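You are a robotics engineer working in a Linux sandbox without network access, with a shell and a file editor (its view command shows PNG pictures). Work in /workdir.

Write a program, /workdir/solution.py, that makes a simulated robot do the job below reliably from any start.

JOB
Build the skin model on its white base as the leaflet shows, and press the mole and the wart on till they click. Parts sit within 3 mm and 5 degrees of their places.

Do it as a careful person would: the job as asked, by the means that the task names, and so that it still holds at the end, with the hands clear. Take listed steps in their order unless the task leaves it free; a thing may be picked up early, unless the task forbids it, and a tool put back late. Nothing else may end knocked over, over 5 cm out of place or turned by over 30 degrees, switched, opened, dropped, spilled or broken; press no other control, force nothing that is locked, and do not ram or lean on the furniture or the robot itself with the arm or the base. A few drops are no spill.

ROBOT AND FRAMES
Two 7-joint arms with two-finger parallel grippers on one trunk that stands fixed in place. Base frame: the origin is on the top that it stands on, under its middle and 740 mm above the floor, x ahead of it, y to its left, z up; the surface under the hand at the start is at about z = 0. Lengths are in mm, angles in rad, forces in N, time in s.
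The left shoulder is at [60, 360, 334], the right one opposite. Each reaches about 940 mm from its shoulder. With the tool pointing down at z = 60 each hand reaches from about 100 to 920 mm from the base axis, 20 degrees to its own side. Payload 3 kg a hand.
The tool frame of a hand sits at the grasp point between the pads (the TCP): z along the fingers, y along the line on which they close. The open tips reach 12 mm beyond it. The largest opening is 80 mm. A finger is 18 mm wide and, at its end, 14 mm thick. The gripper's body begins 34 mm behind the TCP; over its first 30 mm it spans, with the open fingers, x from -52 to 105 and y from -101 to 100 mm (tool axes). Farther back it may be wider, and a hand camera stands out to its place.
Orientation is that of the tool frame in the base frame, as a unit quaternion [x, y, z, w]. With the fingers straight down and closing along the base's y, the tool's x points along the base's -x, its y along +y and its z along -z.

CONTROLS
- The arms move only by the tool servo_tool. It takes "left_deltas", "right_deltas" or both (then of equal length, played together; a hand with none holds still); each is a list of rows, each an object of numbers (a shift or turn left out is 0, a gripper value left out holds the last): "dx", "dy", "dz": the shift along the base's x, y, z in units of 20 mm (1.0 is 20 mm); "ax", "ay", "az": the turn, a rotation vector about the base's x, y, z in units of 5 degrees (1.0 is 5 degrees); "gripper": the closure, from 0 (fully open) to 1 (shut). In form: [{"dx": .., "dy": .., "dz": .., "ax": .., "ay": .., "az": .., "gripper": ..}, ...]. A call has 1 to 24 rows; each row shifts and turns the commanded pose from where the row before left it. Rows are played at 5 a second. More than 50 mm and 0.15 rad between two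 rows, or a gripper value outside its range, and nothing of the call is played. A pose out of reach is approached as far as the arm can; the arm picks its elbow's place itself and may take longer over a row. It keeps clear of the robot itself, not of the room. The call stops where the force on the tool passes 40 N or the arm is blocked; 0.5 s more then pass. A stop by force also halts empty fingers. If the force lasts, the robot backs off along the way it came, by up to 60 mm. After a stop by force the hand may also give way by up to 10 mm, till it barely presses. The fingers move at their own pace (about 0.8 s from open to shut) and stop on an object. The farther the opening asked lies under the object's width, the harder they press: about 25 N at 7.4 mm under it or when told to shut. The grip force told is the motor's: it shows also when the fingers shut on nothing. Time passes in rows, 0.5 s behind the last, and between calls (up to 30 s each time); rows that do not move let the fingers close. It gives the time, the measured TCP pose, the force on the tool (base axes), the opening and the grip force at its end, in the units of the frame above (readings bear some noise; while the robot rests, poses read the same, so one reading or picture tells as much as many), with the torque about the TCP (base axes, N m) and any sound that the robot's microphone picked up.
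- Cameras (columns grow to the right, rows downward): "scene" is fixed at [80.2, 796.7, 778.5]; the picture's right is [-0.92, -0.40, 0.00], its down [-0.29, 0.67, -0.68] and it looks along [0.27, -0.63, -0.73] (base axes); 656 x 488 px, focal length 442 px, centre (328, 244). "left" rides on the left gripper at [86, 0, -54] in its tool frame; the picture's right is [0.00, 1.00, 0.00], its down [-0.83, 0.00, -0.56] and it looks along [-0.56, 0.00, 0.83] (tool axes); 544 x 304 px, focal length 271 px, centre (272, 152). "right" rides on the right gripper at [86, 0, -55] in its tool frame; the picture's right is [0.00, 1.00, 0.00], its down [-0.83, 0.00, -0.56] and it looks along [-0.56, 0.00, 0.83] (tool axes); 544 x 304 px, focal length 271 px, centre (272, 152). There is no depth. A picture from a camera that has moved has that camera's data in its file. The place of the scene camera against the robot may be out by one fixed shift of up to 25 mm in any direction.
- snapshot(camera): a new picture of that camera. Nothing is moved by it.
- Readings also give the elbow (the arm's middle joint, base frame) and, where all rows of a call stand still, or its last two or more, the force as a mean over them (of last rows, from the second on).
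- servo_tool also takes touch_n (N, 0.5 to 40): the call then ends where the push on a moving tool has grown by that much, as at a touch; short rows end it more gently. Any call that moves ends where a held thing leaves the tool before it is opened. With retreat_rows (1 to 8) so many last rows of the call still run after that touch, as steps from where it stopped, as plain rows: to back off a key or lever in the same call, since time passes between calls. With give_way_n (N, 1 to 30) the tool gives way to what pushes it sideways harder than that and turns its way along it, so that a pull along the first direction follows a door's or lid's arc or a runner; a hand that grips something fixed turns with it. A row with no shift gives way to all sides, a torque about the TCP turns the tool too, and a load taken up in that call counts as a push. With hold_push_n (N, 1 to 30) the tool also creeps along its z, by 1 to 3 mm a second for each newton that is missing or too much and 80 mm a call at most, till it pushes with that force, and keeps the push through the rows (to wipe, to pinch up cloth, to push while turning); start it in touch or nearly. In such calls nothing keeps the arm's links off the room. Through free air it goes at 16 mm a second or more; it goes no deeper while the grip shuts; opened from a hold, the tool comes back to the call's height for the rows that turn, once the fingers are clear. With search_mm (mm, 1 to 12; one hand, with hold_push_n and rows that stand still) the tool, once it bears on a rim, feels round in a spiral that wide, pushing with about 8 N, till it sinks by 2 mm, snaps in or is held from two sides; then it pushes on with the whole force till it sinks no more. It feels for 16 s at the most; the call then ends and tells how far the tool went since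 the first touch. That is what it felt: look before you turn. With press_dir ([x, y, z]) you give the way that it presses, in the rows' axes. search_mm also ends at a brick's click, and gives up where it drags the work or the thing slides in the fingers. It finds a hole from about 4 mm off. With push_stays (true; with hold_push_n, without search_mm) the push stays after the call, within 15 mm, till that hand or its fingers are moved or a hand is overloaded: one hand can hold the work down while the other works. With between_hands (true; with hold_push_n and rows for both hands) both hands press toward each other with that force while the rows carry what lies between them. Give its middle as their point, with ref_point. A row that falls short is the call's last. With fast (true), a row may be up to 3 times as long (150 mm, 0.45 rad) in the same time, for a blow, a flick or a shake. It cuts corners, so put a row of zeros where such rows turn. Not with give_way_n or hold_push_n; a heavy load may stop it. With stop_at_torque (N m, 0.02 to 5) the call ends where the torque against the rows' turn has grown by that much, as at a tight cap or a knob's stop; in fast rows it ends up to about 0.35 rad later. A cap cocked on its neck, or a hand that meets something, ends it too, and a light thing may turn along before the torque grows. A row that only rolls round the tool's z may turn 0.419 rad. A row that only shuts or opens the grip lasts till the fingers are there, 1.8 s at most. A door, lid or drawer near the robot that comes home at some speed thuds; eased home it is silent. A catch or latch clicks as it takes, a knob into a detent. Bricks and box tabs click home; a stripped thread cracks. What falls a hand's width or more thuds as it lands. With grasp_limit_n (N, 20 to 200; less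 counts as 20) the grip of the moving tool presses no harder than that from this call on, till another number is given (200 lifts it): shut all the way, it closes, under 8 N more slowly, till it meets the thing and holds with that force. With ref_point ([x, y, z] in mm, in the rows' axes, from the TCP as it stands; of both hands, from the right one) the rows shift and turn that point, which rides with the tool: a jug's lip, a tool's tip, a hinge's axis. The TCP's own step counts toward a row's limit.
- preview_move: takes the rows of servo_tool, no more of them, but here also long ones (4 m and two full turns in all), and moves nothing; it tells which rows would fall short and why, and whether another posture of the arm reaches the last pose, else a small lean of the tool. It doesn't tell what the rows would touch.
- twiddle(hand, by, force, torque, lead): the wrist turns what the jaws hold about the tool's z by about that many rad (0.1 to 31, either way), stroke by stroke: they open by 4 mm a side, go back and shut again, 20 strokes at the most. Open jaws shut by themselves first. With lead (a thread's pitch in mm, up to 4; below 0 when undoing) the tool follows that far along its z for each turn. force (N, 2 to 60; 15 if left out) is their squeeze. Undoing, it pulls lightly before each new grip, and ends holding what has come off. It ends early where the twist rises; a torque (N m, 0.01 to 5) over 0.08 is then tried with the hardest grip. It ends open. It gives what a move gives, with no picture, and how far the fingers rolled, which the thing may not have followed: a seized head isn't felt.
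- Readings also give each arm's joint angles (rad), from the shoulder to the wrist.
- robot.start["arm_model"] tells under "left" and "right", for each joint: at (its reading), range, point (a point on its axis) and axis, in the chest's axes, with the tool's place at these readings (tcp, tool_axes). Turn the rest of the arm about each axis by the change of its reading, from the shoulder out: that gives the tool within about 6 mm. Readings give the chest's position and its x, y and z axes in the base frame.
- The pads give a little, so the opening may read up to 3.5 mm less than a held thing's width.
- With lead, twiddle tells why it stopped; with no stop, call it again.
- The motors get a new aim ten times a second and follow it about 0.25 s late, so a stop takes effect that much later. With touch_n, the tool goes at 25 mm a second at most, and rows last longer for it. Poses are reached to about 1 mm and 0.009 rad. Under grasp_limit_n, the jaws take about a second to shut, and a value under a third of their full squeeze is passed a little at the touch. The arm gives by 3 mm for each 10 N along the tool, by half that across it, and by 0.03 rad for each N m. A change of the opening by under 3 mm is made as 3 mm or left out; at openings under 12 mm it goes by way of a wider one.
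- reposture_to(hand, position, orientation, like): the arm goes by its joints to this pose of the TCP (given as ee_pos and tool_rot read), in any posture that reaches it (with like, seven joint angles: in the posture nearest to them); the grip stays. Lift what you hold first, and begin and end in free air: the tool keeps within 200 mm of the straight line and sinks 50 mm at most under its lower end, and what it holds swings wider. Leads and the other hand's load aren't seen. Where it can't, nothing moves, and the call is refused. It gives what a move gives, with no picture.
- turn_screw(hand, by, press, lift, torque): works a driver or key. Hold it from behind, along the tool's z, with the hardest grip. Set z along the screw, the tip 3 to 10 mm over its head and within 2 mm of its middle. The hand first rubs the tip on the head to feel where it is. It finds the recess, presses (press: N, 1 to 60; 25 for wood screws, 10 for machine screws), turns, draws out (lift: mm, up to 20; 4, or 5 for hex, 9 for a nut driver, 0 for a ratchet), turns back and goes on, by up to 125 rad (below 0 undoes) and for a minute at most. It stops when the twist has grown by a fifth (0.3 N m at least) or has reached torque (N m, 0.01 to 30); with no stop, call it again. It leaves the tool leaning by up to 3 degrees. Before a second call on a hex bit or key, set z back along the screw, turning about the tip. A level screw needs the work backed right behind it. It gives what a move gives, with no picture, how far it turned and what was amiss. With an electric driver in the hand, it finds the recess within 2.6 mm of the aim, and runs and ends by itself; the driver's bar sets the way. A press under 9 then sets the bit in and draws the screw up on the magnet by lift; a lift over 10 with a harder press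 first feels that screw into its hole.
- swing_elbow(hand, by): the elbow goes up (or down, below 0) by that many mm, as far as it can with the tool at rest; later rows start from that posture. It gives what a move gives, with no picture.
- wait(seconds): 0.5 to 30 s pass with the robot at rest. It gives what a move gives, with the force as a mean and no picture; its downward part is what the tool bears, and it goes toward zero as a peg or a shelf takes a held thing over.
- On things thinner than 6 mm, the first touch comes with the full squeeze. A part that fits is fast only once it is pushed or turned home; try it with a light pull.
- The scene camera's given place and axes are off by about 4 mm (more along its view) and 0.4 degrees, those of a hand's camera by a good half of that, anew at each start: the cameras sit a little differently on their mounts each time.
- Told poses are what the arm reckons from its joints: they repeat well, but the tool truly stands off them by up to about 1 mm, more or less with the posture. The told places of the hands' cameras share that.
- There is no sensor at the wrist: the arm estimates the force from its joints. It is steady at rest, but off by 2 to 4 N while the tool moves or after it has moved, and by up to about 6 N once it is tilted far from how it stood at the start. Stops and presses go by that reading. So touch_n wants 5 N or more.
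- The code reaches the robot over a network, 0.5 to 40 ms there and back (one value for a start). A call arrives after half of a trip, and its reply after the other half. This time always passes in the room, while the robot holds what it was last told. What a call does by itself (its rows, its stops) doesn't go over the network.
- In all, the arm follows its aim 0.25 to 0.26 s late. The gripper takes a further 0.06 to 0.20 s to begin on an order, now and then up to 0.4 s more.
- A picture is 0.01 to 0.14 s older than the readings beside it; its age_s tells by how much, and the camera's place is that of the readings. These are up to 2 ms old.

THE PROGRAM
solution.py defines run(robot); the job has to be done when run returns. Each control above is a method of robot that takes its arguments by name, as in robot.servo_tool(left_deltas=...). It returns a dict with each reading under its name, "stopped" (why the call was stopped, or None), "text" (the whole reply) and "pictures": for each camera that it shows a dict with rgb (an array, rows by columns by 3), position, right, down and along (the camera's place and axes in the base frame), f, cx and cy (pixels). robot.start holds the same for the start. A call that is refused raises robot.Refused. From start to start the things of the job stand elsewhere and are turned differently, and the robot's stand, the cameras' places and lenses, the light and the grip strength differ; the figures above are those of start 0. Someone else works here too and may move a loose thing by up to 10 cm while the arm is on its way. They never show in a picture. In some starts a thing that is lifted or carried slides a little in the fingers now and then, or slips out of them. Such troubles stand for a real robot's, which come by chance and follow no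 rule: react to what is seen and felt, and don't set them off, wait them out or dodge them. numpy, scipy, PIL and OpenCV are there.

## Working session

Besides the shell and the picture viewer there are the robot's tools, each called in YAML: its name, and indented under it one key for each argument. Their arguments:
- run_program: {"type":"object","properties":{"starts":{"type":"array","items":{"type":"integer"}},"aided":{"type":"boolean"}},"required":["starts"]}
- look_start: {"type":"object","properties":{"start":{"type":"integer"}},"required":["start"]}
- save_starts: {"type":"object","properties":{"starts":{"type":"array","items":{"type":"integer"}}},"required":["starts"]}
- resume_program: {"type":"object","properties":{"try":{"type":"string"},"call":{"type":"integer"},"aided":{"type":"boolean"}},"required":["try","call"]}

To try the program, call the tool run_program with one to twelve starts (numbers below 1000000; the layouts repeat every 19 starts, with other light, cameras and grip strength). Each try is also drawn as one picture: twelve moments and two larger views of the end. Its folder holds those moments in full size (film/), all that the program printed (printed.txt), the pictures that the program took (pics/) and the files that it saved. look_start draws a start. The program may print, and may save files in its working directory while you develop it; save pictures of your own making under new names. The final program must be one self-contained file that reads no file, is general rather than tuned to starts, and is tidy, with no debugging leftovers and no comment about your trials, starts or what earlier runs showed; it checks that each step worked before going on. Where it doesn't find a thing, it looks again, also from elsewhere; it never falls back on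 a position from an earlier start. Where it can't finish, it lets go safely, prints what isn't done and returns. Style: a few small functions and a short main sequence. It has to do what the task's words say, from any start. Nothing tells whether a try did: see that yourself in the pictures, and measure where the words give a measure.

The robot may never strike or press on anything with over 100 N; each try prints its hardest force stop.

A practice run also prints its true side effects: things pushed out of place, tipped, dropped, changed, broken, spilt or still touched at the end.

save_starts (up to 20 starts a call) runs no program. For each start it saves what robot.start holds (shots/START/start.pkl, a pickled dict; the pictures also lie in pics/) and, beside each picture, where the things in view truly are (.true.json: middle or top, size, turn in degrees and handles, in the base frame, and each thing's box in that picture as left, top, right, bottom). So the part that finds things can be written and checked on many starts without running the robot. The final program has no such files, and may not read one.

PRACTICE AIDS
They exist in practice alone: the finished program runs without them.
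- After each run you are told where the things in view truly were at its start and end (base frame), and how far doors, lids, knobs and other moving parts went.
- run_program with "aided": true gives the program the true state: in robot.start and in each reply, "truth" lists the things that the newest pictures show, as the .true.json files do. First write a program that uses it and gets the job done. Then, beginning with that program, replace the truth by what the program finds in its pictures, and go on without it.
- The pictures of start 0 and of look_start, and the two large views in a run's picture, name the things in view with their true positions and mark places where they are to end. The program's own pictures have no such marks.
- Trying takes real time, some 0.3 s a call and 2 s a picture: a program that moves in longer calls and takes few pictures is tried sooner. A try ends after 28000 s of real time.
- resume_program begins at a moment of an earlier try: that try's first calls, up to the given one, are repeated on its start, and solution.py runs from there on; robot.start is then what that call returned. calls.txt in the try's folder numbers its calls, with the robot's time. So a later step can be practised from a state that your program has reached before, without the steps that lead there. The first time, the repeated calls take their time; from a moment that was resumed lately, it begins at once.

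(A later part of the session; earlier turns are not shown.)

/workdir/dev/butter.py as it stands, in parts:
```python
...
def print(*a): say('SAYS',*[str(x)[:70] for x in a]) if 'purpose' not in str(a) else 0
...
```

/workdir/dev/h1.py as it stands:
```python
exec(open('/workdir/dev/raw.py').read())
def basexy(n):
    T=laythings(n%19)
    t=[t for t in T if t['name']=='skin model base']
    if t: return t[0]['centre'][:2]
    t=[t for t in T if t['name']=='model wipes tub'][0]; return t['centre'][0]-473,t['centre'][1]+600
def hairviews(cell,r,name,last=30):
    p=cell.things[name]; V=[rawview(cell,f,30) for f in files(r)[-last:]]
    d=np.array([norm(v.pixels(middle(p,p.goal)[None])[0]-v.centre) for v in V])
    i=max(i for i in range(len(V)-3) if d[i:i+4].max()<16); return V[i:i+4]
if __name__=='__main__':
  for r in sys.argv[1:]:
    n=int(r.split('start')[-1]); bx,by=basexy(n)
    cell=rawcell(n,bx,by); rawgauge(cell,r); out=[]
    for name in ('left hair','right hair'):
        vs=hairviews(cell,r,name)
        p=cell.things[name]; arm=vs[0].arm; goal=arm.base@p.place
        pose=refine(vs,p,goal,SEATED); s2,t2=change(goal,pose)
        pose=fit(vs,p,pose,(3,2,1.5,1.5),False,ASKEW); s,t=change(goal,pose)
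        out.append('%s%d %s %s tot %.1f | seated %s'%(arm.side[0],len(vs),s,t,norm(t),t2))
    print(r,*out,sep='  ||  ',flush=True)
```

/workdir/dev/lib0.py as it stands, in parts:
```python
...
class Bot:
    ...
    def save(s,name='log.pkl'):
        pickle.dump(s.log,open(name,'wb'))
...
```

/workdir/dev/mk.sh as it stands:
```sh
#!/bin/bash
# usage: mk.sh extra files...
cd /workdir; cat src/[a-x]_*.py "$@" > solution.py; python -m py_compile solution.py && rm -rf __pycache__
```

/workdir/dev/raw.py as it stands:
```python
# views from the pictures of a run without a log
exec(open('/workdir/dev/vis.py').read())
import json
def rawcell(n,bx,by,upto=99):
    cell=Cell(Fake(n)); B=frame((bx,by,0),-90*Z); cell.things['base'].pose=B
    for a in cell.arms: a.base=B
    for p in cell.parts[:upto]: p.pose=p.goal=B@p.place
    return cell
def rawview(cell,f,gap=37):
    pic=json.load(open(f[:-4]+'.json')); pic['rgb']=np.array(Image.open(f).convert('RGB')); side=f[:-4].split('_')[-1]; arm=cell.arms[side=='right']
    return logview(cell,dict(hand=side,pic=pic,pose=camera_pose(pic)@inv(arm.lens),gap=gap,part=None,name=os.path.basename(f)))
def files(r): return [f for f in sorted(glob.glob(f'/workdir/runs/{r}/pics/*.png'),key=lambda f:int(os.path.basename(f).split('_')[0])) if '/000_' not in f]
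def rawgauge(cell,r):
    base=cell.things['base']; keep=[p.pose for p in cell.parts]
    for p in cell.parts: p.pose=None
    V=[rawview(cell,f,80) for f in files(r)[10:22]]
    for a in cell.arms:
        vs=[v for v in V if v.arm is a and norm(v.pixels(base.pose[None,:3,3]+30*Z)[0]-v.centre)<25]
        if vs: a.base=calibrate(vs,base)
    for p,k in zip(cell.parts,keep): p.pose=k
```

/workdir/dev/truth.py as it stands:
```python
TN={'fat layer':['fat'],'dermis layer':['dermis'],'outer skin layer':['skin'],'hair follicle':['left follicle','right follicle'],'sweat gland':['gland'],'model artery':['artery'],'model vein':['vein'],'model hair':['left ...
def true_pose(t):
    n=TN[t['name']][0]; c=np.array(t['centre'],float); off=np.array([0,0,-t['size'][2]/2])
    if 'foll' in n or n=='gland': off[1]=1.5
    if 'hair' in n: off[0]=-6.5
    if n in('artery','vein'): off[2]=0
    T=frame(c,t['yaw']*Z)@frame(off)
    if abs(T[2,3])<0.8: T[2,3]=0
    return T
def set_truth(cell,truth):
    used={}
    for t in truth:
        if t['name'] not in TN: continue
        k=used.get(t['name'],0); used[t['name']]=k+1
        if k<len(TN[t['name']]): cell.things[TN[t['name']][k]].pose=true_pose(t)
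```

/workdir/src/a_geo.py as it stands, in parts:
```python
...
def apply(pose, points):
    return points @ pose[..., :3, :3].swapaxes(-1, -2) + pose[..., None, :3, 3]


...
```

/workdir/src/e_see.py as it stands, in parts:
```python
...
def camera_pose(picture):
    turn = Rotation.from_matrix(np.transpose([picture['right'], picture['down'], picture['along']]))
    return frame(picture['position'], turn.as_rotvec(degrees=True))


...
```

run_program:
  starts: [140,141,142,143,144,145,146,147,148,155]

```text
start 140: the program ran to its end; ended at 1012 s after 613 calls; force stops 0; side effects: none; picture: runs/046_start140/film.png
truly, at the start (base frame, mm): dermis layer middle [95.0, -554.0, 22.0], turned -125.0 degrees; outer skin layer middle [400.0, -73.0, 7.0], turned 88.0 degrees; hair follicle middle [418.0, -230.0, 17.0], turned -110.0 degrees; hair follicle middle [162.0, 3.0, 17.0], turned 42.0 degrees; sweat gland middle [476.0, -117.0, 17.0], turned 118.0 degrees; model artery middle [335.0, -375.0, 20.0], turned -65.0 degrees; model vein middle [354.0, -415.0, 20.0], turned -65.0 degrees; model hair middle [382.0, -461.0, 56.0], turned -5.0 degrees; model hair middle [401.0, -501.0, 56.0], turned -5.0 degrees; model mole middle [499.0, 47.0, 8.0], turned 108.0 degrees; model wart middle [487.0, -238.0, 8.0], turned 69.0 degrees; leaflet middle [648.0, -55.0, 133.0], turned -85.0 degrees; model parts rest middle [363.0, -435.0, 16.0], turned -65.0 degrees; skin model base middle [276.0, -150.0, 58.0], turned -90.0 degrees
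truly, at the end (base frame, mm): fat layer middle [285.0, -150.0, 33.0], turned -90.0 degrees; dermis layer middle [284.0, -150.0, 70.0], turned -90.0 degrees; outer skin layer middle [284.0, -150.0, 99.0], turned -90.0 degrees; hair follicle middle [271.0, -110.0, 75.0], turned -90.0 degrees; hair follicle middle [271.0, -190.0, 75.0], turned -89.0 degrees; sweat gland middle [271.0, -150.0, 75.0], turned -88.0 degrees; model artery middle [285.0, -130.0, 48.0], turned -90.0 degrees; model vein middle [285.0, -170.0, 48.0], turned 90.0 degrees; model hair middle [273.0, -118.0, 114.0], turned -91.0 degrees; model hair middle [272.0, -197.0, 114.0], turned -91.0 degrees; model mole middle [294.0, -82.0, 115.0], turned 32.0 degrees; model wart middle [294.0, -218.0, 115.0], turned 53.0 degrees

start 141: the program ran to its end; ended at 943 s after 594 calls; force stops 0; side effects: none; picture: runs/046_start141/film.png
truly, at the start (base frame, mm): fat layer middle [265.0, 156.0, 15.0], turned -49.0 degrees; dermis layer middle [462.0, -95.0, 22.0], turned 78.0 degrees; outer skin layer middle [463.0, 88.0, 7.0], turned -161.0 degrees; hair follicle middle [446.0, -305.0, 17.0], turned 98.0 degrees; hair follicle middle [512.0, 267.0, 17.0], turned 132.0 degrees; sweat gland middle [366.0, 354.0, 17.0], turned -75.0 degrees; model artery middle [407.0, -376.0, 20.0], turned -116.0 degrees; model vein middle [388.0, -416.0, 20.0], turned -116.0 degrees; model hair middle [370.0, -466.0, 56.0], turned -56.0 degrees; model hair middle [351.0, -506.0, 56.0], turned -56.0 degrees; model mole middle [392.0, 420.0, 8.0], turned 145.0 degrees; model wart middle [482.0, -382.0, 8.0], turned 169.0 degrees; leaflet middle [673.0, -1.0, 133.0], turned -88.0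 degrees; model parts rest middle [378.0, -435.0, 16.0], turned -116.0 degrees; skin model base middle [276.0, -50.0, 58.0], turned -90.0 degrees
truly, at the end (base frame, mm): fat layer middle [284.0, -50.0, 33.0], turned -90.0 degrees; dermis layer middle [284.0, -50.0, 70.0], turned -90.0 degrees; outer skin layer middle [284.0, -50.0, 99.0], turned -90.0 degrees; hair follicle middle [271.0, -10.0, 75.0], turned -90.0 degrees; hair follicle middle [271.0, -90.0, 75.0], turned -90.0 degrees; sweat gland middle [271.0, -50.0, 75.0], turned -90.0 degrees; model artery middle [284.0, -30.0, 48.0], turned -90.0 degrees; model vein middle [284.0, -70.0, 48.0], turned -90.0 degrees; model hair middle [273.0, -97.0, 114.0], turned -90.0 degrees; model hair middle [272.0, -18.0, 114.0], turned -90.0 degrees; model mole middle [294.0, 18.0, 115.0], turned 69.0 degrees; model wart middle [294.0, -118.0, 115.0], turned -100.0 degrees

start 142: the program ran to its end; ended at 1141 s after 703 calls; force stops 0; side effects: none; picture: runs/046_start142/film.png
truly, at the start (base frame, mm): fat layer middle [467.0, 120.0, 15.0], turned 93.0 degrees; dermis layer middle [195.0, -505.0, 22.0], turned 139.0 degrees; outer skin layer middle [135.0, -62.0, 7.0], turned 72.0 degrees; hair follicle middle [388.0, -342.0, 17.0], turned -88.0 degrees; hair follicle middle [531.0, -67.0, 17.0], turned 93.0 degrees; sweat gland middle [478.0, -253.0, 17.0], turned 108.0 degrees; model artery middle [323.0, -524.0, 20.0], turned -82.0 degrees; model vein middle [329.0, -569.0, 20.0], turned -82.0 degrees; model hair middle [342.0, -620.0, 56.0], turned -22.0 degrees; model hair middle [348.0, -664.0, 56.0], turned -22.0 degrees; model mole middle [486.0, -63.0, 8.0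], turned -141.0 degrees; model wart middle [551.0, -554.0, 8.0], turned -14.0 degrees; model parts rest middle [331.0, -590.0, 16.0], turned -82.0 degrees; leaflet middle [692.0, -225.0, 133.0], turned -88.0 degrees; skin model base middle [276.0, -250.0, 58.0], turned -90.0 degrees
truly, at the end (base frame, mm): fat layer middle [284.0, -250.0, 33.0], turned -90.0 degrees; dermis layer middle [284.0, -250.0, 70.0], turned -90.0 degrees; outer skin layer middle [284.0, -250.0, 99.0], turned -90.0 degrees; hair follicle middle [271.0, -210.0, 75.0], turned -90.0 degrees; hair follicle middle [271.0, -290.0, 75.0], turned -90.0 degrees; sweat gland middle [271.0, -250.0, 75.0], turned -90.0 degrees; model vein middle [284.0, -270.0, 48.0], turned -90.0 degrees; model hair middle [272.0, -297.0, 114.0], turned -91.0 degrees; model hair middle [272.0, -218.0, 114.0], turned -91.0 degrees; model mole middle [294.0, -182.0, 115.0], turned -157.0 degrees; model wart middle [294.0, -318.0, 115.0], turned 19.0 degrees

start 143: the program ran to its end; ended at 1190 s after 728 calls; force stops 1, the hardest at 40 N; side effects: none; picture: runs/046_start143/film.png
truly, at the start (base frame, mm): fat layer middle [284.0, 212.0, 15.0], turned 154.0 degrees; dermis layer middle [290.0, -243.0, 22.0], turned -180.0 degrees; outer skin layer middle [433.0, 167.0, 7.0], turned 81.0 degrees; hair follicle middle [296.0, 87.0, 17.0], turned -151.0 degrees; hair follicle middle [440.0, 293.0, 17.0], turned 133.0 degrees; sweat gland middle [359.0, -85.0, 17.0], turned -110.0 degrees; model artery middle [264.0, -333.0, 20.0], turned -64.0 degrees; model vein middle [284.0, -373.0, 20.0], turned -64.0 degrees; model hair middle [313.0, -418.0, 56.0], turned -4.0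 degrees; model hair middle [333.0, -457.0, 56.0], turned -4.0 degrees; model mole middle [484.0, 397.0, 8.0], turned -159.0 degrees; model wart middle [113.0, -466.0, 8.0], turned 42.0 degrees; leaflet middle [624.0, -127.0, 133.0], turned -101.0 degrees; skin model base middle [226.0, -50.0, 58.0], turned -90.0 degrees; model parts rest middle [293.0, -392.0, 16.0], turned -64.0 degrees; model wipes tub middle [699.0, -650.0, 70.0], turned -102.0 degrees
truly, at the end (base frame, mm): fat layer middle [234.0, -51.0, 33.0], turned -90.0 degrees; dermis layer middle [234.0, -50.0, 70.0], turned -90.0 degrees; outer skin layer middle [235.0, -51.0, 99.0], turned -90.0 degrees; model hair middle [223.0, -18.0, 114.0], turned -90.0 degrees; model hair middle [223.0, -98.0, 114.0], turned -89.0 degrees; model mole middle [244.0, 18.0, 115.0], turned 111.0 degrees; model wart middle [244.0, -118.0, 115.0], turned 104.0 degrees
Once more, as the left arm stopped: stopped (left hand): the held thing left the tool; the commanded pose is now the measured one.

start 144: the program ran to its end; ended at 1100 s after 671 calls; force stops 0; side effects: none; picture: runs/046_start144/film.png
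truly, at the start (base frame, mm): fat layer middle [264.0, 336.0, 15.0], turned 52.0 degrees; dermis layer middle [274.0, -172.0, 22.0], turned 14.0 degrees; outer skin layer middle [385.0, 312.0, 7.0], turned 92.0 degrees; hair follicle middle [383.0, -32.0, 17.0], turned 155.0 degrees; hair follicle middle [245.0, 205.0, 17.0], turned -10.0 degrees; sweat gland middle [393.0, 59.0, 17.0], turned -70.0 degrees; model artery middle [301.0, -301.0, 20.0], turned -53.0 degrees; model vein middle [328.0, -337.0, 20.0], turned -53.0 degrees; model hair middle [365.0, -376.0, 56.0], turned 7.0 degrees; model hair middle [391.0, -411.0, 56.0], turned 7.0 degrees; model mole middle [280.0, 461.0, 8.0], turned -5.0 degrees; model wart middle [176.0, -325.0, 8.0], turned 43.0 degrees; leaflet middle [576.0, 45.0, 133.0], turned -86.0 degrees; model parts rest middle [341.0, -354.0, 16.0], turned -53.0 degrees; model wipes tub middle [749.0, -550.0, 70.0], turned -102.0 degrees; skin model base middle [276.0, 50.0, 58.0], turned -90.0 degrees
truly, at the end (base frame, mm): fat layer middle [284.0, 51.0, 33.0], turned -90.0 degrees; dermis layer middle [284.0, 50.0, 70.0], turned -90.0 degrees; outer skin layer middle [284.0, 50.0, 99.0], turned -90.0 degrees; model hair middle [272.0, 82.0, 114.0], turned -91.0 degrees; model hair middle [272.0, 2.0, 114.0], turned -90.0 degrees; model mole middle [294.0, 118.0, 115.0], turned -20.0 degrees; model wart middle [294.0, -18.0, 115.0], turned 28.0 degrees
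Once more, as the dermis has moved.
Once more, as the left arm falls short.

start 145: the program ran to its end; ended at 988 s after 604 calls; force stops 0; side effects: none; picture: runs/046_start145/film.png
truly, at the start (base frame, mm): fat layer middle [476.0, 131.0, 15.0], turned -90.0 degrees; dermis layer middle [184.0, -117.0, 22.0], turned -101.0 degrees; outer skin layer middle [354.0, 535.0, 7.0], turned -99.0 degrees; hair follicle middle [467.0, -131.0, 17.0], turned -87.0 degrees; hair follicle middle [369.0, 235.0, 17.0], turned 155.0 degrees; sweat gland middle [453.0, 256.0, 17.0], turned 93.0 degrees; model artery middle [365.0, -28.0, 20.0], turned -107.0 degrees; model vein middle [352.0, -71.0, 20.0], turned -107.0 degrees; model hair middle [342.0, -123.0, 56.0], turned -47.0 degrees; model hair middle [329.0, -165.0, 56.0], turned -47.0 degrees; model mole middle [509.0, 498.0, 8.0], turned 114.0 degrees; model wart middle [259.0, -296.0, 8.0], turned -144.0 degrees; leaflet middle [669.0, 51.0, 133.0], turned -105.0 degrees; model wipes tub middle [749.0, -450.0, 70.0], turned -102.0 degrees; skin model base middle [276.0, 150.0, 58.0], turned -90.0 degrees; model parts rest middle [346.0, -91.0, 16.0], turned -107.0 degrees
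truly, at the end (base frame, mm): fat layer middle [285.0, 149.0, 33.0], turned -90.0 degrees; dermis layer middle [284.0, 149.0, 70.0], turned -90.0 degrees; outer skin layer middle [284.0, 149.0, 99.0], turned -90.0 degrees; hair follicle middle [270.0, 109.0, 75.0], turned -90.0 degrees; hair follicle middle [271.0, 189.0, 75.0], turned -90.0 degrees; sweat gland middle [271.0, 150.0, 75.0], turned -90.0 degrees; model artery middle [285.0, 170.0, 48.0], turned -90.0 degrees; model vein middle [285.0, 129.0, 48.0], turned 90.0 degrees; model hair middle [274.0, 182.0, 114.0], turned -90.0 degrees; model hair middle [272.0, 102.0, 114.0], turned -90.0 degrees; model mole middle [294.0, 218.0, 115.0], turned 101.0 degrees; model wart middle [294.0, 82.0, 115.0], turned -173.0 degrees
Once more, as the fat has moved.

start 146: the program ran to its end; ended at 1020 s after 638 calls; force stops 0; side effects: none; picture: runs/046_start146/film.png
truly, at the start (base frame, mm): fat layer middle [226.0, 235.0, 15.0], turned -18.0 degrees; dermis layer middle [217.0, -425.0, 22.0], turned -148.0 degrees; outer skin layer middle [292.0, 496.0, 7.0], turned -149.0 degrees; hair follicle middle [284.0, -208.0, 17.0], turned 110.0 degrees; hair follicle middle [278.0, 344.0, 17.0], turned -53.0 degrees; sweat gland middle [480.0, 3.0, 17.0], turned 142.0 degrees; model artery middle [387.0, -320.0, 20.0], turned -104.0 degrees; model vein middle [377.0, -364.0, 20.0], turned -104.0 degrees; model hair middle [370.0, -417.0, 56.0], turned -44.0 degrees; model hair middle [359.0, -460.0, 56.0], turned -44.0 degrees; model mole middle [375.0, 16.0, 8.0], turned -18.0 degrees; model wart middle [401.0, -267.0, 8.0], turned 7.0 degrees; leaflet middle [660.0, -35.0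, 133.0], turned -86.0 degrees; model parts rest middle [372.0, -385.0, 16.0], turned -104.0 degrees; model wipes tub middle [749.0, -650.0, 70.0], turned -102.0 degrees; skin model base middle [276.0, -50.0, 58.0], turned -90.0 degrees
truly, at the end (base frame, mm): fat layer middle [285.0, -49.0, 33.0], turned -90.0 degrees; dermis layer middle [284.0, -50.0, 70.0], turned -90.0 degrees; outer skin layer middle [284.0, -50.0, 99.0], turned -90.0 degrees; model hair middle [271.0, -97.0, 114.0], turned -89.0 degrees; model hair middle [272.0, -17.0, 114.0], turned -89.0 degrees; model mole middle [294.0, 18.0, 115.0], turned -94.0 degrees; model wart middle [294.0, -118.0, 115.0], turned -29.0 degrees
Once more, as the wart has moved.

start 147: the program ran to its end; ended at 1303 s after 756 calls; force stops 0; side effects: none; picture: runs/046_start147/film.png
truly, at the start (base frame, mm): dermis layer middle [232.0, -340.0, 22.0], turned -76.0 degrees; outer skin layer middle [420.0, 283.0, 7.0], turned 92.0 degrees; hair follicle middle [406.0, -212.0, 17.0], turned -99.0 degrees; hair follicle middle [529.0, 366.0, 17.0], turned -156.0 degrees; sweat gland middle [500.0, -115.0, 17.0], turned 117.0 degrees; model artery middle [509.0, -212.0, 20.0], turned -56.0 degrees; model vein middle [535.0, -249.0, 20.0], turned -56.0 degrees; model hair middle [570.0, -290.0, 56.0], turned 5.0 degrees; model hair middle [595.0, -326.0, 56.0], turned 5.0 degrees; model mole middle [499.0, 209.0, 8.0], turned -145.0 degrees; model wart middle [328.0, -502.0, 8.0], turned -112.0 degrees; leaflet middle [659.0, 76.0, 133.0], turned -93.0 degrees; model parts rest middle [547.0, -267.0, 16.0], turned -56.0 degrees
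truly, at the end (base frame, mm): fat layer middle [283.0, -50.0, 33.0], turned -90.0 degrees; dermis layer middle [284.0, -50.0, 70.0], turned -90.0 degrees; outer skin layer middle [284.0, -50.0, 99.0], turned -90.0 degrees; hair follicle middle [270.0, -90.0, 75.0], turned -90.0 degrees; model hair middle [272.0, -18.0, 114.0], turned -89.0 degrees; model hair middle [273.0, -98.0, 114.0], turned -90.0 degrees; model mole middle [294.0, 18.0, 115.0], turned 141.0 degrees; model wart middle [294.0, -118.0, 115.0], turned -128.0 degrees
Once more, as the right arm stopped: stopped in row 5 (right hand): the held thing left the tool; the commanded pose is now the measured one.

start 148: the program ran to its end; ended at 996 s after 598 calls; force stops 0; side effects: none; picture: runs/046_start148/film.png
truly, at the start (base frame, mm): fat layer middle [185.0, 641.0, 15.0], turned 49.0 degrees; dermis layer middle [231.0, 37.0, 22.0], turned -24.0 degrees; outer skin layer middle [445.0, 213.0, 7.0], turned 1.0 degrees; hair follicle middle [378.0, 90.0, 17.0], turned 14.0 degrees; hair follicle middle [483.0, 427.0, 17.0], turned -48.0 degrees; sweat gland middle [366.0, 434.0, 17.0], turned 154.0 degrees; model artery middle [421.0, -10.0, 20.0], turned -56.0 degrees; model vein middle [446.0, -47.0, 20.0], turned -56.0 degrees; model hair middle [481.0, -88.0, 56.0], turned 4.0 degrees; model hair middle [506.0, -124.0, 56.0], turned 4.0 degrees; model mole middle [345.0, 618.0, 8.0], turned -5.0 degrees; model wart middle [315.0, -112.0, 8.0], turned -46.0 degrees; model parts rest middle [458.0, -65.0, 16.0], turned -56.0 degrees; leaflet middle [683.0, 289.0, 133.0], turned -84.0 degrees; skin model base middle [276.0, 250.0, 58.0], turned -90.0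 degrees
truly, at the end (base frame, mm): fat layer middle [284.0, 251.0, 33.0], turned -90.0 degrees; dermis layer middle [285.0, 250.0, 70.0], turned -90.0 degrees; outer skin layer middle [284.0, 250.0, 99.0], turned -90.0 degrees; model hair middle [272.0, 283.0, 114.0], turned -90.0 degrees; model hair middle [273.0, 203.0, 114.0], turned -90.0 degrees; model mole middle [294.0, 319.0, 115.0], turned -50.0 degrees; model wart middle [294.0, 183.0, 115.0], turned -107.0 degrees

start 155: the program ran to its end; ended at 1216 s after 721 calls; force stops 0; side effects: none; picture: runs/046_start155/film.png
truly, at the start (base frame, mm): fat layer middle [243.0, 261.0, 15.0], turned 1.0 degrees; dermis layer middle [480.0, -462.0, 22.0], turned -33.0 degrees; outer skin layer middle [420.0, 257.0, 7.0], turned -83.0 degrees; hair follicle middle [409.0, -281.0, 17.0], turned 113.0 degrees; hair follicle middle [385.0, 553.0, 17.0], turned 145.0 degrees; sweat gland middle [365.0, 370.0, 17.0], turned -13.0 degrees; model artery middle [482.0, -221.0, 20.0], turned -92.0 degrees; model vein middle [481.0, -266.0, 20.0], turned -92.0 degrees; model hair middle [485.0, -319.0, 56.0], turned -32.0 degrees; model hair middle [483.0, -363.0, 56.0], turned -32.0 degrees; model mole middle [354.0, 234.0, 8.0], turned -73.0 degrees; model wart middle [423.0, -86.0, 8.0], turned 145.0 degrees; leaflet middle [657.0, -11.0, 133.0], turned -92.0 degrees; model parts rest middle [480.0, -287.0, 16.0], turned -92.0 degrees; model wipes tub middle [749.0, -550.0, 70.0], turned -102.0 degrees; skin model base middle [276.0, 50.0, 58.0], turned -90.0 degrees
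truly, at the end (base frame, mm): fat layer middle [284.0, 51.0, 33.0], turned -90.0 degrees; dermis layer middle [284.0, 50.0, 70.0], turned -90.0 degrees; outer skin layer middle [284.0, 50.0, 99.0], turned -90.0 degrees; model hair middle [272.0, 2.0, 114.0], turned -91.0 degrees; model hair middle [272.0, 82.0, 114.0], turned -90.0 degrees; model mole middle [294.0, 118.0, 115.0], turned -73.0 degrees; model wart middle [294.0, -18.0, 115.0], turned 145.0 degrees
Once more, as the right arm stopped: stopped (right hand): the held thing left the tool; the commanded pose is now the measured one.
Once more, as the dermis has moved.
Once more, as the right arm stopped: stopped in row 5 (right hand): the held thing left the tool; the commanded pose is now the measured one.
```

```bash
cd /workdir && cat > dev/front.py <<'E'
exec(open('/workdir/dev/h1.py').read().split('if __name__')[0])
from PIL import ImageDraw
R=sys.argv[1:]; W=Image.new('RGB',(450*4,330*((len(R)+3)//4)))
for k,r in enumerate(R):
    n=int(r.split('start')[-1]); bx,by=basexy(n); best=None
    C=np.array([(bx-17,by+y,z) for y,z in ((90,132),(-90,132),(-90,0),(90,0))],float)
    for j,f in enumerate(files(r)[-32:]):
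        p=json.load(open(f[:-4]+'.json')); T=camera_pose(p); l=apply(inv(T),C)
        if (l[:,2]<20).any(): continue
        u=l[:,:2]/l[:,2:]*p['f']+(p['cx'],p['cy'])
        if T[0,3]>bx-40 or (u<-15).any() or (u>(560,290)).any(): continue
        a=cv2.contourArea(np.float32(u))*(1+j/20)
        if best is None or a>best[0]: best=a,f,u
    if best is None: print(r,'none'); continue
    H=cv2.getPerspectiveTransform(np.float32(best[2]),np.float32([(0,0),(450,0),(450,330),(0,330)]))
    im=Image.fromarray(np.uint8(np.clip(1.5*cv2.warpPerspective(np.array(Image.open(best[1]).convert('RGB')),H,(450,330),flags=cv2.INTER_CUBIC),0,255)))
    ImageDraw.Draw(im).text((4,4),r+' '+os.path.basename(best[1]),fill=(255,255,0)); W.paste(im,(450*(k%4),330*(k//4)))
W.save('/tmp/m.png')
E
python3 dev/front.py $(cd runs; ls -d 046_*); cat runs/046_start143/printed.txt; grep -v "reposture_to$\|servo_tool$\|snapshot$" runs/046_start143/calls.txt | head
```

```text
Once more, as the left arm stopped: stopped (left hand): the held thing left the tool; the commanded pose is now the measured one.
```

View /tmp/m.png

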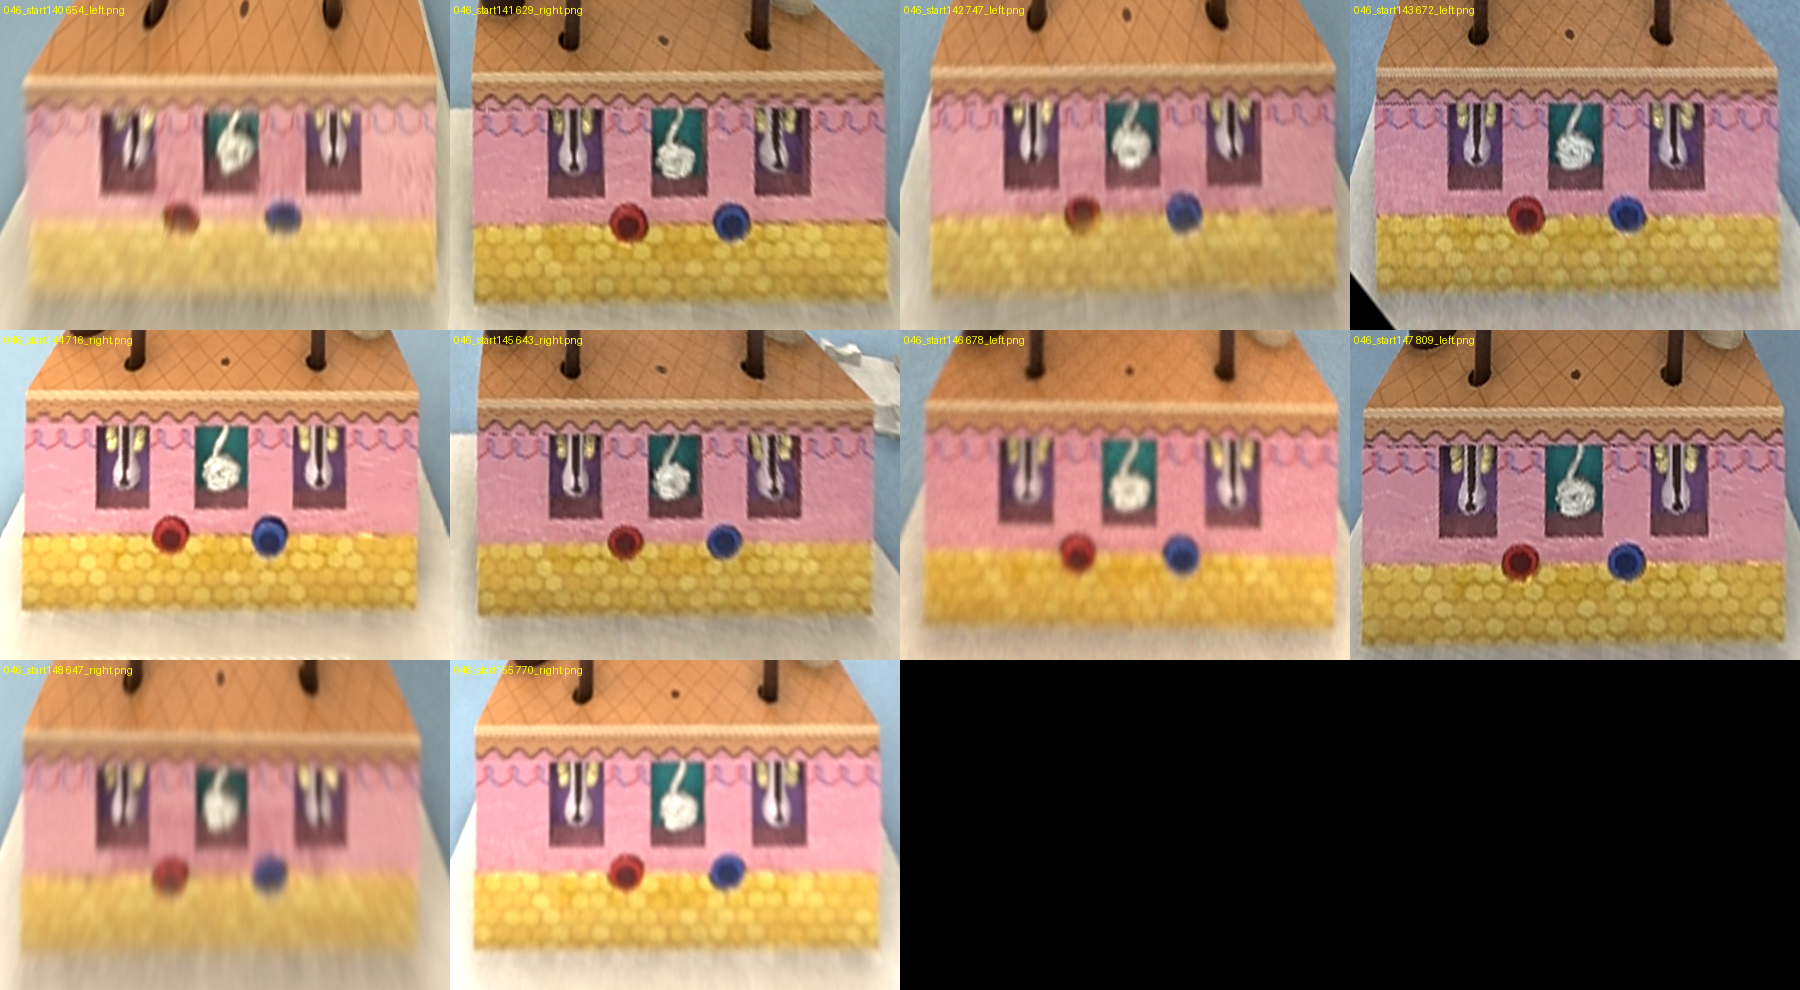

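View /workdir/runs/046_start143/film.png

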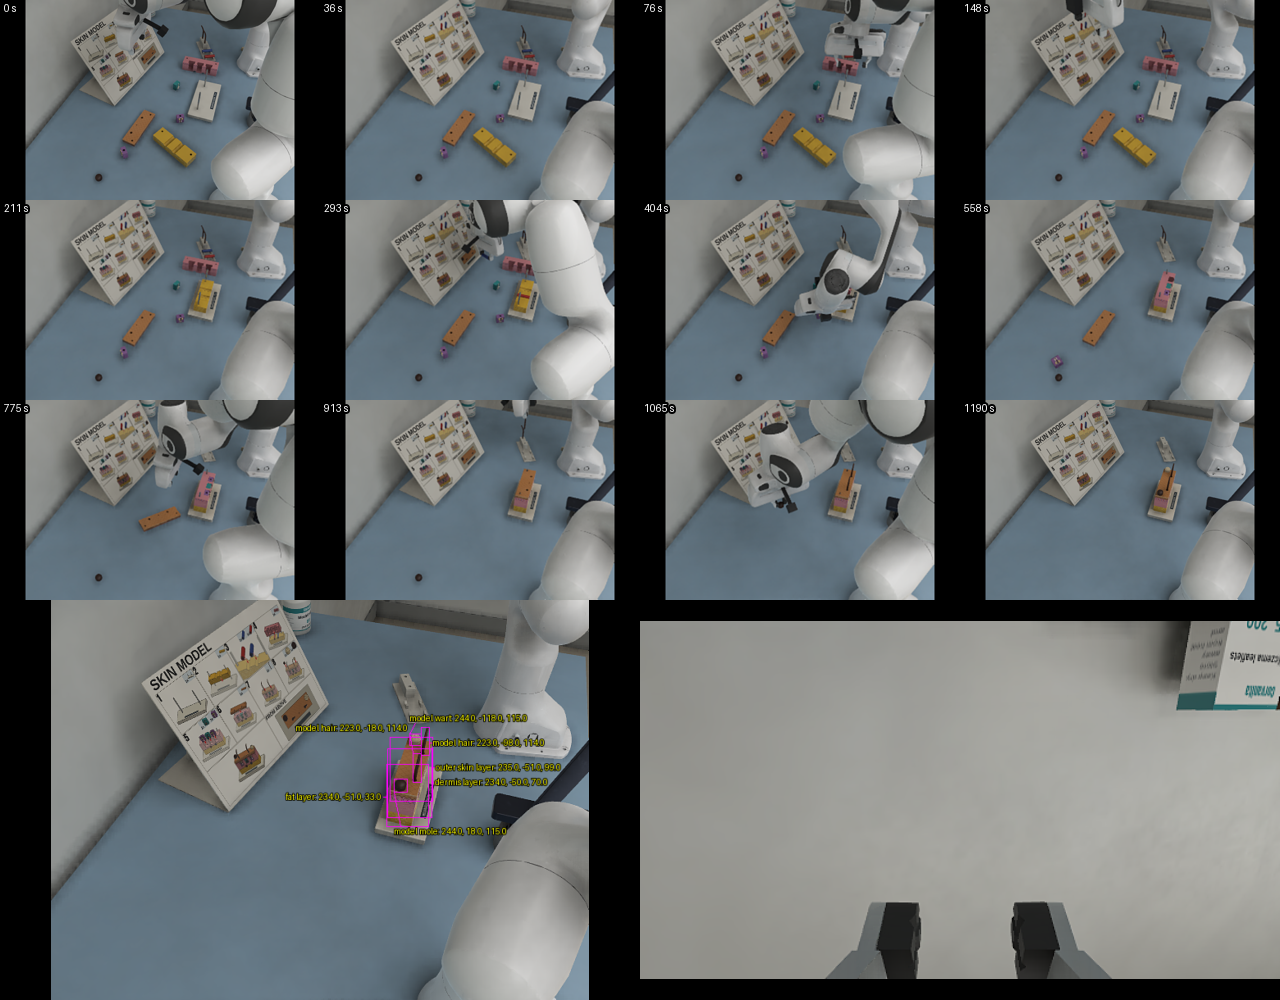

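```bash
cd /workdir && cmp solution.py old/solution_v15.py && echo same; head -5 runs/046_start143/calls.txt; python3 - <<'E'
L=[l.split() for l in open('/workdir/runs/046_start143/calls.txt') if l[0].isdigit()]
s='';t0=0
for l in L:
    t=float(l[1]); k={'reposture_to':'R','servo_tool':'s','snapshot':'P'}.get(l[3],l[3])
    s+= ('P%s@%d '%(l[0],t) if k=='P' else '%s%.1f '%(k,t-t0)); t0=t
print(s)
E
```

```text
same
1 2.6 s servo_tool
2 3.3 s servo_tool
3 5.8 s reposture_to
4 7.2 s reposture_to
5 9.1 s reposture_to
s2.6 s0.7 R2.5 R1.4 R1.9 R1.7 R1.6 P8@12 R1.9 P10@14 R2.6 P12@16 R2.3 R1.5 P15@20 R2.1 P17@22 R1.9 R1.7 R2.3 R1.5 R1.4 P23@31 R2.1 P25@33 R2.0 P27@35 R1.7 R1.3 R1.4 P31@40 R2.1 P33@42 R5.4 P35@47 R3.9 P37@51 R5.2 P39@56 R6.5 P41@63 R4.1 P43@67 R2.8 R1.6 R1.5 R2.1 P48@75 R3.9 P50@79 R5.4 P52@84 R7.3 P54@92 R5.6 P56@97 R4.7 R1.4 P59@103 R1.9 R1.9 P62@107 R31.6 R2.5 R1.9 R2.5 R1.5 R1.9 P69@149 R2.9 P71@152 s4.7 R1.7 P74@159 s1.6 P76@160 s0.8 s0.7 s0.7 s1.7 s1.7 P82@166 s1.7 P84@168 s2.0 s1.5 R2.3 R2.1 s1.2 P90@177 s1.1 s0.8 s3.1 s5.3 s2.9 s2.7 s1.6 s5.4 s1.1 s1.5 R2.0 P102@204 R2.2 P104@207 R2.4 R1.7 R2.8 R1.6 R2.4 R1.8 P111@219 R2.5 P113@222 s4.1 R1.3 R1.5 P117@229 s1.6 P119@230 s0.8 s0.7 s0.7 s1.8 s1.7 P125@236 s1.4 P127@237 s2.0 s1.5 R1.6 R1.5 R1.2 s1.2 P134@246 s1.2 s0.7 s2.3 s2.3 s1.1 s1.3 s1.5 R1.8 P143@259 R1.9 R1.8 P146@262 R2.2 R1.5 R1.3 P150@267 R2.1 R1.3 P153@271 s3.4 R1.9 R1.2 P157@277 s2.3 P159@279 s0.9 s1.7 s1.7 P163@284 s1.7 P165@285 s2.0 s1.5 R3.1 R2.8 R1.9 s1.2 P172@298 s1.2 s0.7 s0.7 s2.3 s2.3 s1.2 s1.3 s1.5 R2.2 P182@311 R1.9 R1.8 P185@315 R2.2 P187@317 R1.9 R1.7 P190@321 R2.8 R1.5 P193@325 R2.9 P195@328 s4.0 R1.6 P198@334 s1.6 P200@335 s0.8 s0.7 s0.7 s1.7 s1.7 P206@341 s1.6 P208@343 s2.0 s1.5 R2.8 s1.1 P213@350 s1.1 s0.8 s3.1 s5.3 s2.5 s1.2 s4.5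 s1.5 R1.7 P223@372 R3.1 P225@375 R3.1 R2.0 R2.5 R1.7 R0.9 P231@385 R3.7 P233@389 s2.1 R2.0 P236@393 s1.6 P238@395 s0.8 s0.7 s1.7 s1.8 P243@400 s1.4 P245@401 s2.0 s1.5 R1.9 s1.1 P250@408 s1.2 s0.8 s0.7 s2.9 s1.5 s2.1 s1.1 s2.2 s1.5 R2.4 R1.7 R1.6 R1.6 P264@429 R2.8 P266@432 R2.5 P268@434 R2.9 P270@437 s2.1 R1.0 P273@440 s1.6 P275@442 s0.8 s1.7 s1.5 P279@446 s1.5 P281@447 s2.0 s1.5 R1.5 s1.1 P286@454 s1.2 s0.7 s0.7 s3.0 s1.5 s2.3 s1.1 s2.1 s1.5 R1.6 P297@469 R2.9 P299@472 R3.6 R2.9 R1.6 R2.3 R2.5 P305@485 R2.9 P307@488 s2.4 R1.5 R2.0 R1.8 R2.4 R1.9 R1.8 P315@502 s1.6 P317@503 s0.8 s0.7 s1.8 s1.9 P322@509 s1.4 P324@510 s2.0 s1.5 R1.9 s0.9 s0.9 s1.5 R2.2 R2.5 R1.3 R2.4 P335@527 R2.1 R2.1 P338@531 R5.5 P340@537 R13.7 R2.6 R4.3 R2.6 R2.0 R2.1 P347@564 R2.2 P349@566 R4.4 P351@571 R2.8 P353@574 s17.8 R2.5 R2.5 R2.4 P358@599 s1.5 P360@600 s1.0 s1.7 s1.7 P364@605 s1.2 P366@606 s2.0 s1.5 R1.8 R1.6 R1.6 R1.5 R0.8 s1.2 P375@618 s1.2 s0.7 s0.7 s3.1 s1.4 s2.9 s2.3 s1.1 s1.7 s1.5 R3.4 R1.4 R1.3 R1.2 R3.1 R2.1 R2.2 R1.5 P394@651 R3.2 P396@654 R5.6 P398@660 R7.3 P400@667 s15.8 R2.9 R1.8 R1.8 R1.4 R2.1 R3.0 R1.6 R1.5 P410@699 s1.6 P412@700 s0.8 s0.7 s0.7 s1.7 s1.9 P418@706 s1.3 P420@708 s1.9 s1.6 R1.8 R1.6 s1.2 P426@716 s1.1 s0.7 s3.1 s1.6 s2.3 s1.1 s2.1 s1.5 R1.9 P436@731 R2.9 P438@734 R2.3 P440@736 R2.9 P442@739 R1.8 P444@741 R3.0 P446@744 R2.0 R1.7 P449@748 R3.0 P451@751 s8.6 R3.0 P454@762 s1.6 P456@764 s0.7 s1.8 s1.7 P460@768 s0.9 P462@769 s2.0 s1.5 R2.3 R2.2 s1.1 P468@778 s1.2 s2.9 s1.9 s2.7 s1.1 s2.4 s1.5 R1.7 P477@794 R3.0 P479@797 R1.9 P481@799 R2.7 P483@801 R4.9 P485@806 R4.1 P487@810 R3.1 P489@814 s8.5 R5.0 P492@827 s1.6 P494@829 s0.7 s0.7 s0.8 s1.7 s1.7 P500@834 s1.9 P502@836 s2.0 s1.5 R1.5 R2.6 s1.1 P508@845 s1.1 s0.8 s0.7 s3.1 s1.7 s2.9 s2.1 s2.1 s1.5 R1.7 P519@863 R3.1 P521@866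 R2.4 R1.8 P524@870 R2.4 P526@872 R2.3 P528@875 R3.7 R3.5 P531@882 s3.6 R1.8 R2.4 R1.8 R2.1 R2.2 R1.8 P539@898 s1.6 P541@899 s0.8 s0.7 s0.7 s3.3 s1.5 P547@906 s1.3 P549@908 s3.0 s1.5 R2.3 R2.1 s1.1 P555@918 s1.1 s0.8 s0.7 s3.1 s3.1 s2.7 s1.6 s2.9 s1.5 R3.3 P566@939 R2.3 P568@941 R7.2 P570@948 R3.0 P572@951 R3.0 R2.1 R2.1 P576@958 R2.0 P578@960 R3.8 P580@964 R1.2 R1.3 P583@967 s3.3 R3.3 R3.2 P587@977 s1.8 P589@978 s0.8 s3.4 s1.7 P593@984 s1.4 P595@986 s3.2 s1.5 R2.2 R1.9 s1.1 P601@996 s1.1 s0.8 s3.1 s3.1 s2.7 s1.6 s2.9 s1.6 R2.4 R1.8 R3.5 R2.8 P614@1023 R2.5 P616@1026 R2.8 R2.8 P619@1031 R1.7 P621@1033 R3.2 R1.9 P624@1038 R3.7 P626@1042 s8.9 R1.4 P629@1052 s1.6 P631@1054 s0.8 s1.7 s1.7 P635@1058 s1.4 P637@1059 s1.8 s1.5 R1.9 R1.6 s1.1 P643@1067 s1.2 s3.1 s0.7 s1.5 s1.2 s1.1 s1.1 s1.1 s1.1 s1.1 s1.1 s1.2 s1.1 s1.3 s1.5 s1.6 s1.5 R2.1 R2.4 R1.8 R1.7 R1.4 P666@1099 R1.9 P668@1101 s4.3 R1.8 P671@1107 s1.6 P673@1109 s0.8 s1.7 s1.7 P677@1113 s1.8 P679@1115 s2.0 s1.5 R1.8 R2.3 R1.5 s1.9 P686@1126 s1.2 s0.7 s0.7 s3.2 s0.7 s1.3 s1.1 s1.1 s1.1 s1.1 s1.2 s1.1 s1.1 s0.9 s1.5 s1.6 s1.5 R1.6 R1.5 R1.5 R3.5 R2.6 P709@1158 R2.4 P711@1160 R3.7 P713@1164 R1.7 R1.7 P716@1167 R2.5 R1.4 P719@1171 R2.5 R2.3 P722@1176 R2.4 P724@1178 R6.6 P726@1185 R2.2 R2.5 
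```

```bash
cd /workdir && bash dev/mk.sh dev/truth.py dev/z_dbg.py && wc -l solution.py
```

```text
1523 solution.py
```

run_program:
  starts: [143,144]
  aided: true

```text
start 143: the program ran to its end; ended at 970 s after 603 calls; force stops 0; side effects: none; picture: runs/047_start143/film.png
truly, at the start (base frame, mm): fat layer middle [284.0, 212.0, 15.0], turned 154.0 degrees; dermis layer middle [290.0, -243.0, 22.0], turned -180.0 degrees; outer skin layer middle [433.0, 167.0, 7.0], turned 81.0 degrees; hair follicle middle [296.0, 87.0, 17.0], turned -151.0 degrees; hair follicle middle [440.0, 293.0, 17.0], turned 133.0 degrees; sweat gland middle [359.0, -85.0, 17.0], turned -110.0 degrees; model artery middle [264.0, -333.0, 20.0], turned -64.0 degrees; model vein middle [284.0, -373.0, 20.0], turned -64.0 degrees; model hair middle [313.0, -418.0, 56.0], turned -4.0 degrees; model hair middle [333.0, -457.0, 56.0], turned -4.0 degrees; model mole middle [484.0, 397.0, 8.0], turned -159.0 degrees; model wart middle [113.0, -466.0, 8.0], turned 42.0 degrees; leaflet middle [624.0, -127.0, 133.0], turned -101.0 degrees; skin model base middle [226.0, -50.0, 58.0], turned -90.0 degrees; model parts rest middle [293.0, -392.0, 16.0], turned -64.0 degrees; model wipes tub middle [699.0, -650.0, 70.0], turned -102.0 degrees
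truly, at the end (base frame, mm): fat layer middle [234.0, -50.0, 33.0], turned -90.0 degrees; dermis layer middle [234.0, -50.0, 70.0], turned -90.0 degrees; outer skin layer middle [234.0, -50.0, 99.0], turned -90.0 degrees; model hair middle [222.0, -18.0, 114.0], turned -91.0 degrees; model hair middle [221.0, -98.0, 114.0], turned -90.0 degrees; model mole middle [244.0, 18.0, 115.0], turned 111.0 degrees; model wart middle [244.0, -118.0, 115.0], turned 102.0 degrees

start 144: the program ran to its end; ended at 1090 s after 646 calls; force stops 0; side effects: none; picture: runs/047_start144/film.png
truly, at the start (base frame, mm): fat layer middle [264.0, 336.0, 15.0], turned 52.0 degrees; dermis layer middle [274.0, -172.0, 22.0], turned 14.0 degrees; outer skin layer middle [385.0, 312.0, 7.0], turned 92.0 degrees; hair follicle middle [383.0, -32.0, 17.0], turned 155.0 degrees; hair follicle middle [245.0, 205.0, 17.0], turned -10.0 degrees; sweat gland middle [393.0, 59.0, 17.0], turned -70.0 degrees; model artery middle [301.0, -301.0, 20.0], turned -53.0 degrees; model vein middle [328.0, -337.0, 20.0], turned -53.0 degrees; model hair middle [365.0, -376.0, 56.0], turned 7.0 degrees; model hair middle [391.0, -411.0, 56.0], turned 7.0 degrees; model mole middle [280.0, 461.0, 8.0], turned -5.0 degrees; model wart middle [176.0, -325.0, 8.0], turned 43.0 degrees; leaflet middle [576.0, 45.0, 133.0], turned -86.0 degrees; model parts rest middle [341.0, -354.0, 16.0], turned -53.0 degrees; model wipes tub middle [749.0, -550.0, 70.0], turned -102.0 degrees; skin model base middle [276.0, 50.0, 58.0], turned -90.0 degrees
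truly, at the end (base frame, mm): fat layer middle [284.0, 50.0, 33.0], turned -90.0 degrees; dermis layer middle [284.0, 50.0, 70.0], turned -90.0 degrees; outer skin layer middle [284.0, 50.0, 99.0], turned -90.0 degrees; model hair middle [273.0, 83.0, 114.0], turned -90.0 degrees; model hair middle [273.0, 3.0, 114.0], turned -90.0 degrees; model mole middle [294.0, 118.0, 115.0], turned -21.0 degrees; model wart middle [294.0, -18.0, 115.0], turned 28.0 degrees
Once more, as the right follicle has moved.
Once more, as the left arm falls short.
```

```bash
cd /workdir && bash dev/mk.sh && cmp solution.py old/solution_v15.py && echo restored; grep -n "stop \|TROUBLE\|refused\|lower\|press" runs/047_start143/dbg.txt | cut -c1-260; echo; grep -n -B3 -A2 "TROUBLE\|refused" runs/047_start144/dbg.txt | cut -c1-220
```

```text
restored
25: 195 #28 c95   lower True -0.6 [0.5 2.  0.8]
34: 257 #37 c134   lower True -0.4 [-0.1  0.3  1.6]
43: 308 #46 c173   lower True -0.3 [-0.5 -1.   1.2]
54: 367 #57 c214   lower True -0.5 [-0.1 -0.8 -1.5]
63: 418 #66 c250   lower True 0.1 [-3.9  2.4  1. ]
72: 470 #75 c287   lower True 0.6 [0.  0.5 0.3]
81: 536 #84 c332   lower True 0.4 [ 0.1 -0.7  0.3]
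94: 606 #97 c376   lower True 0.2 [0.  1.4 1.3]
103: 686 #108 c423   lower True 1.4 [-0.2  1.1  5.9]
112: 764 #121 c467 stop sink stopped in row 11 (right hand): the force on the tool changed by as much as was asked; the commanded pose now  [(array([223. , -94.5, 144.3]), array([1.3, 1.4, 1. ]))]
113: 766 #121 c468 stop sink stopped in row 9 (right hand): the force on the tool changed by as much as was asked; the commanded pose now l [(array([223. , -94.5, 144.2]), array([2.5, 1.8, 0.5]))]
114: 766 #121 c468   lower True 2.7 [2.5 1.8 0.5]
123: 838 #132 c513   lower True 2.5 [-1.  -0.8 -1.9]
125: 849 #132 c523   press True [-2.5 -6.   3.3] grip 35.2
133: 915 #139 c568   lower True 1.0 [9.1 7.7 1.2]
135: 922 #139 c575   press True [ 9.   9.6 -0.6] grip 34.8

82- 575 #86 c329 inspect right follicle True [244.9 207.   17. ] err [-0.4  0.5  0.  -0.9] tilt 0/0
83- 575 #86 c329 choose right follicle right 2.5 [ 0.  0. 38.] tilt 0>0  
84- 580 #87 c332   confirm err [-0.3  0.   0.  -0.7] tilt 0/0
85: 582 #88 c334 TROUBLE in confirm the right follicle has moved
86: 583 #88 c335 TROUBLE in pick the right follicle has moved
87- 590 #90 c339 inspect right follicle False [168.5 207.6  17. ] err [-0.8  0.   0.  -0.6] tilt 0/0
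88- 607 #95 c350 inspect right follicle True [169.2 208.6  17. ] err [-0.1  1.   0.  -0.7] tilt 0/0
--
138- 973 #150 c574 inspect wart True [ 175.8 -325.2    9.4] err [-0.2 -0.2 -0.   0. ] tilt 0/0
139- 973 #150 c574 choose wart left 5.9 [ 0.  0. 20.] tilt -32>-33  
140- 985 #151 c578   confirm err [-1.2  0.6 -0.   0. ] tilt 0/0
141: 988 #151 c580 TROUBLE in pick the left arm falls short
142- 999 #153 c586 inspect wart True [ 176.  -325.     9.4] err [-0. -0. -0.  0.] tilt 0/0
143- 999 #153 c586 choose wart right 8.2 [ 3.9  1.  18. ] tilt 54>55  
```

```bash
cd /workdir && cat > solution.py <<'E'
def run(robot):
    s = robot.start
    print(s.get('stopped'), s['left_ee_pos'], s['left_force'], s['right_ee_pos'], s['right_force'])
E
```

```text
(no output)
```

resume_program:
  try: "046_start143"
  call: 382

```text
start 143: the program ran to its end; ended at 631 s after 0 calls; force stops 0; side effects: w skin follicle2 is still touched; picture: runs/048_start143/film.png
truly, at the start (base frame, mm): fat layer middle [284.0, 212.0, 15.0], turned 154.0 degrees; dermis layer middle [290.0, -243.0, 22.0], turned -180.0 degrees; outer skin layer middle [433.0, 167.0, 7.0], turned 81.0 degrees; hair follicle middle [296.0, 87.0, 17.0], turned -151.0 degrees; hair follicle middle [440.0, 293.0, 17.0], turned 133.0 degrees; sweat gland middle [359.0, -85.0, 17.0], turned -110.0 degrees; model artery middle [264.0, -333.0, 20.0], turned -64.0 degrees; model vein middle [284.0, -373.0, 20.0], turned -64.0 degrees; model hair middle [313.0, -418.0, 56.0], turned -4.0 degrees; model hair middle [333.0, -457.0, 56.0], turned -4.0 degrees; model mole middle [484.0, 397.0, 8.0], turned -159.0 degrees; model wart middle [113.0, -466.0, 8.0], turned 42.0 degrees;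 leaflet middle [624.0, -127.0, 133.0], turned -101.0 degrees; skin model base middle [226.0, -50.0, 58.0], turned -90.0 degrees; model parts rest middle [293.0, -392.0, 16.0], turned -64.0 degrees; model wipes tub middle [699.0, -650.0, 70.0], turned -102.0 degrees
truly, at the end (base frame, mm): fat layer middle [234.0, -51.0, 33.0], turned -90.0 degrees; dermis layer middle [234.0, -50.0, 70.0], turned -90.0 degrees; outer skin layer middle [433.0, 167.0, 7.0], turned 81.0 degrees; hair follicle middle [221.0, -10.0, 75.0], turned -90.0 degrees; hair follicle middle [500.0, 300.0, 17.0], turned 0.0 degrees; sweat gland middle [221.0, -50.0, 75.0], turned -90.0 degrees; model hair middle [313.0, -418.0, 56.0], turned -4.0 degrees; model mole middle [484.0, 397.0, 8.0], turned -159.0 degrees; leaflet middle [624.0, -127.0, 133.0], turned -101.0 degrees; skin model base middle [226.0, -50.0, 58.0], turned -90.0 degrees
stopped in row 9 (left hand): the force on the tool changed by as much as was asked; the commanded pose now lies on the row's line, as far along as the tool got [500.7, 289.9, 27.2] [-1.6, -2.8, 2.0] [378.8, -260.4, 947.9] [3.0, 2.5, -1.1]
```

```bash
cd /workdir && cp solution.py dev/probe.py && bash dev/mk.sh && cmp solution.py old/solution_v15.py && echo restored
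```

```text
restored
```

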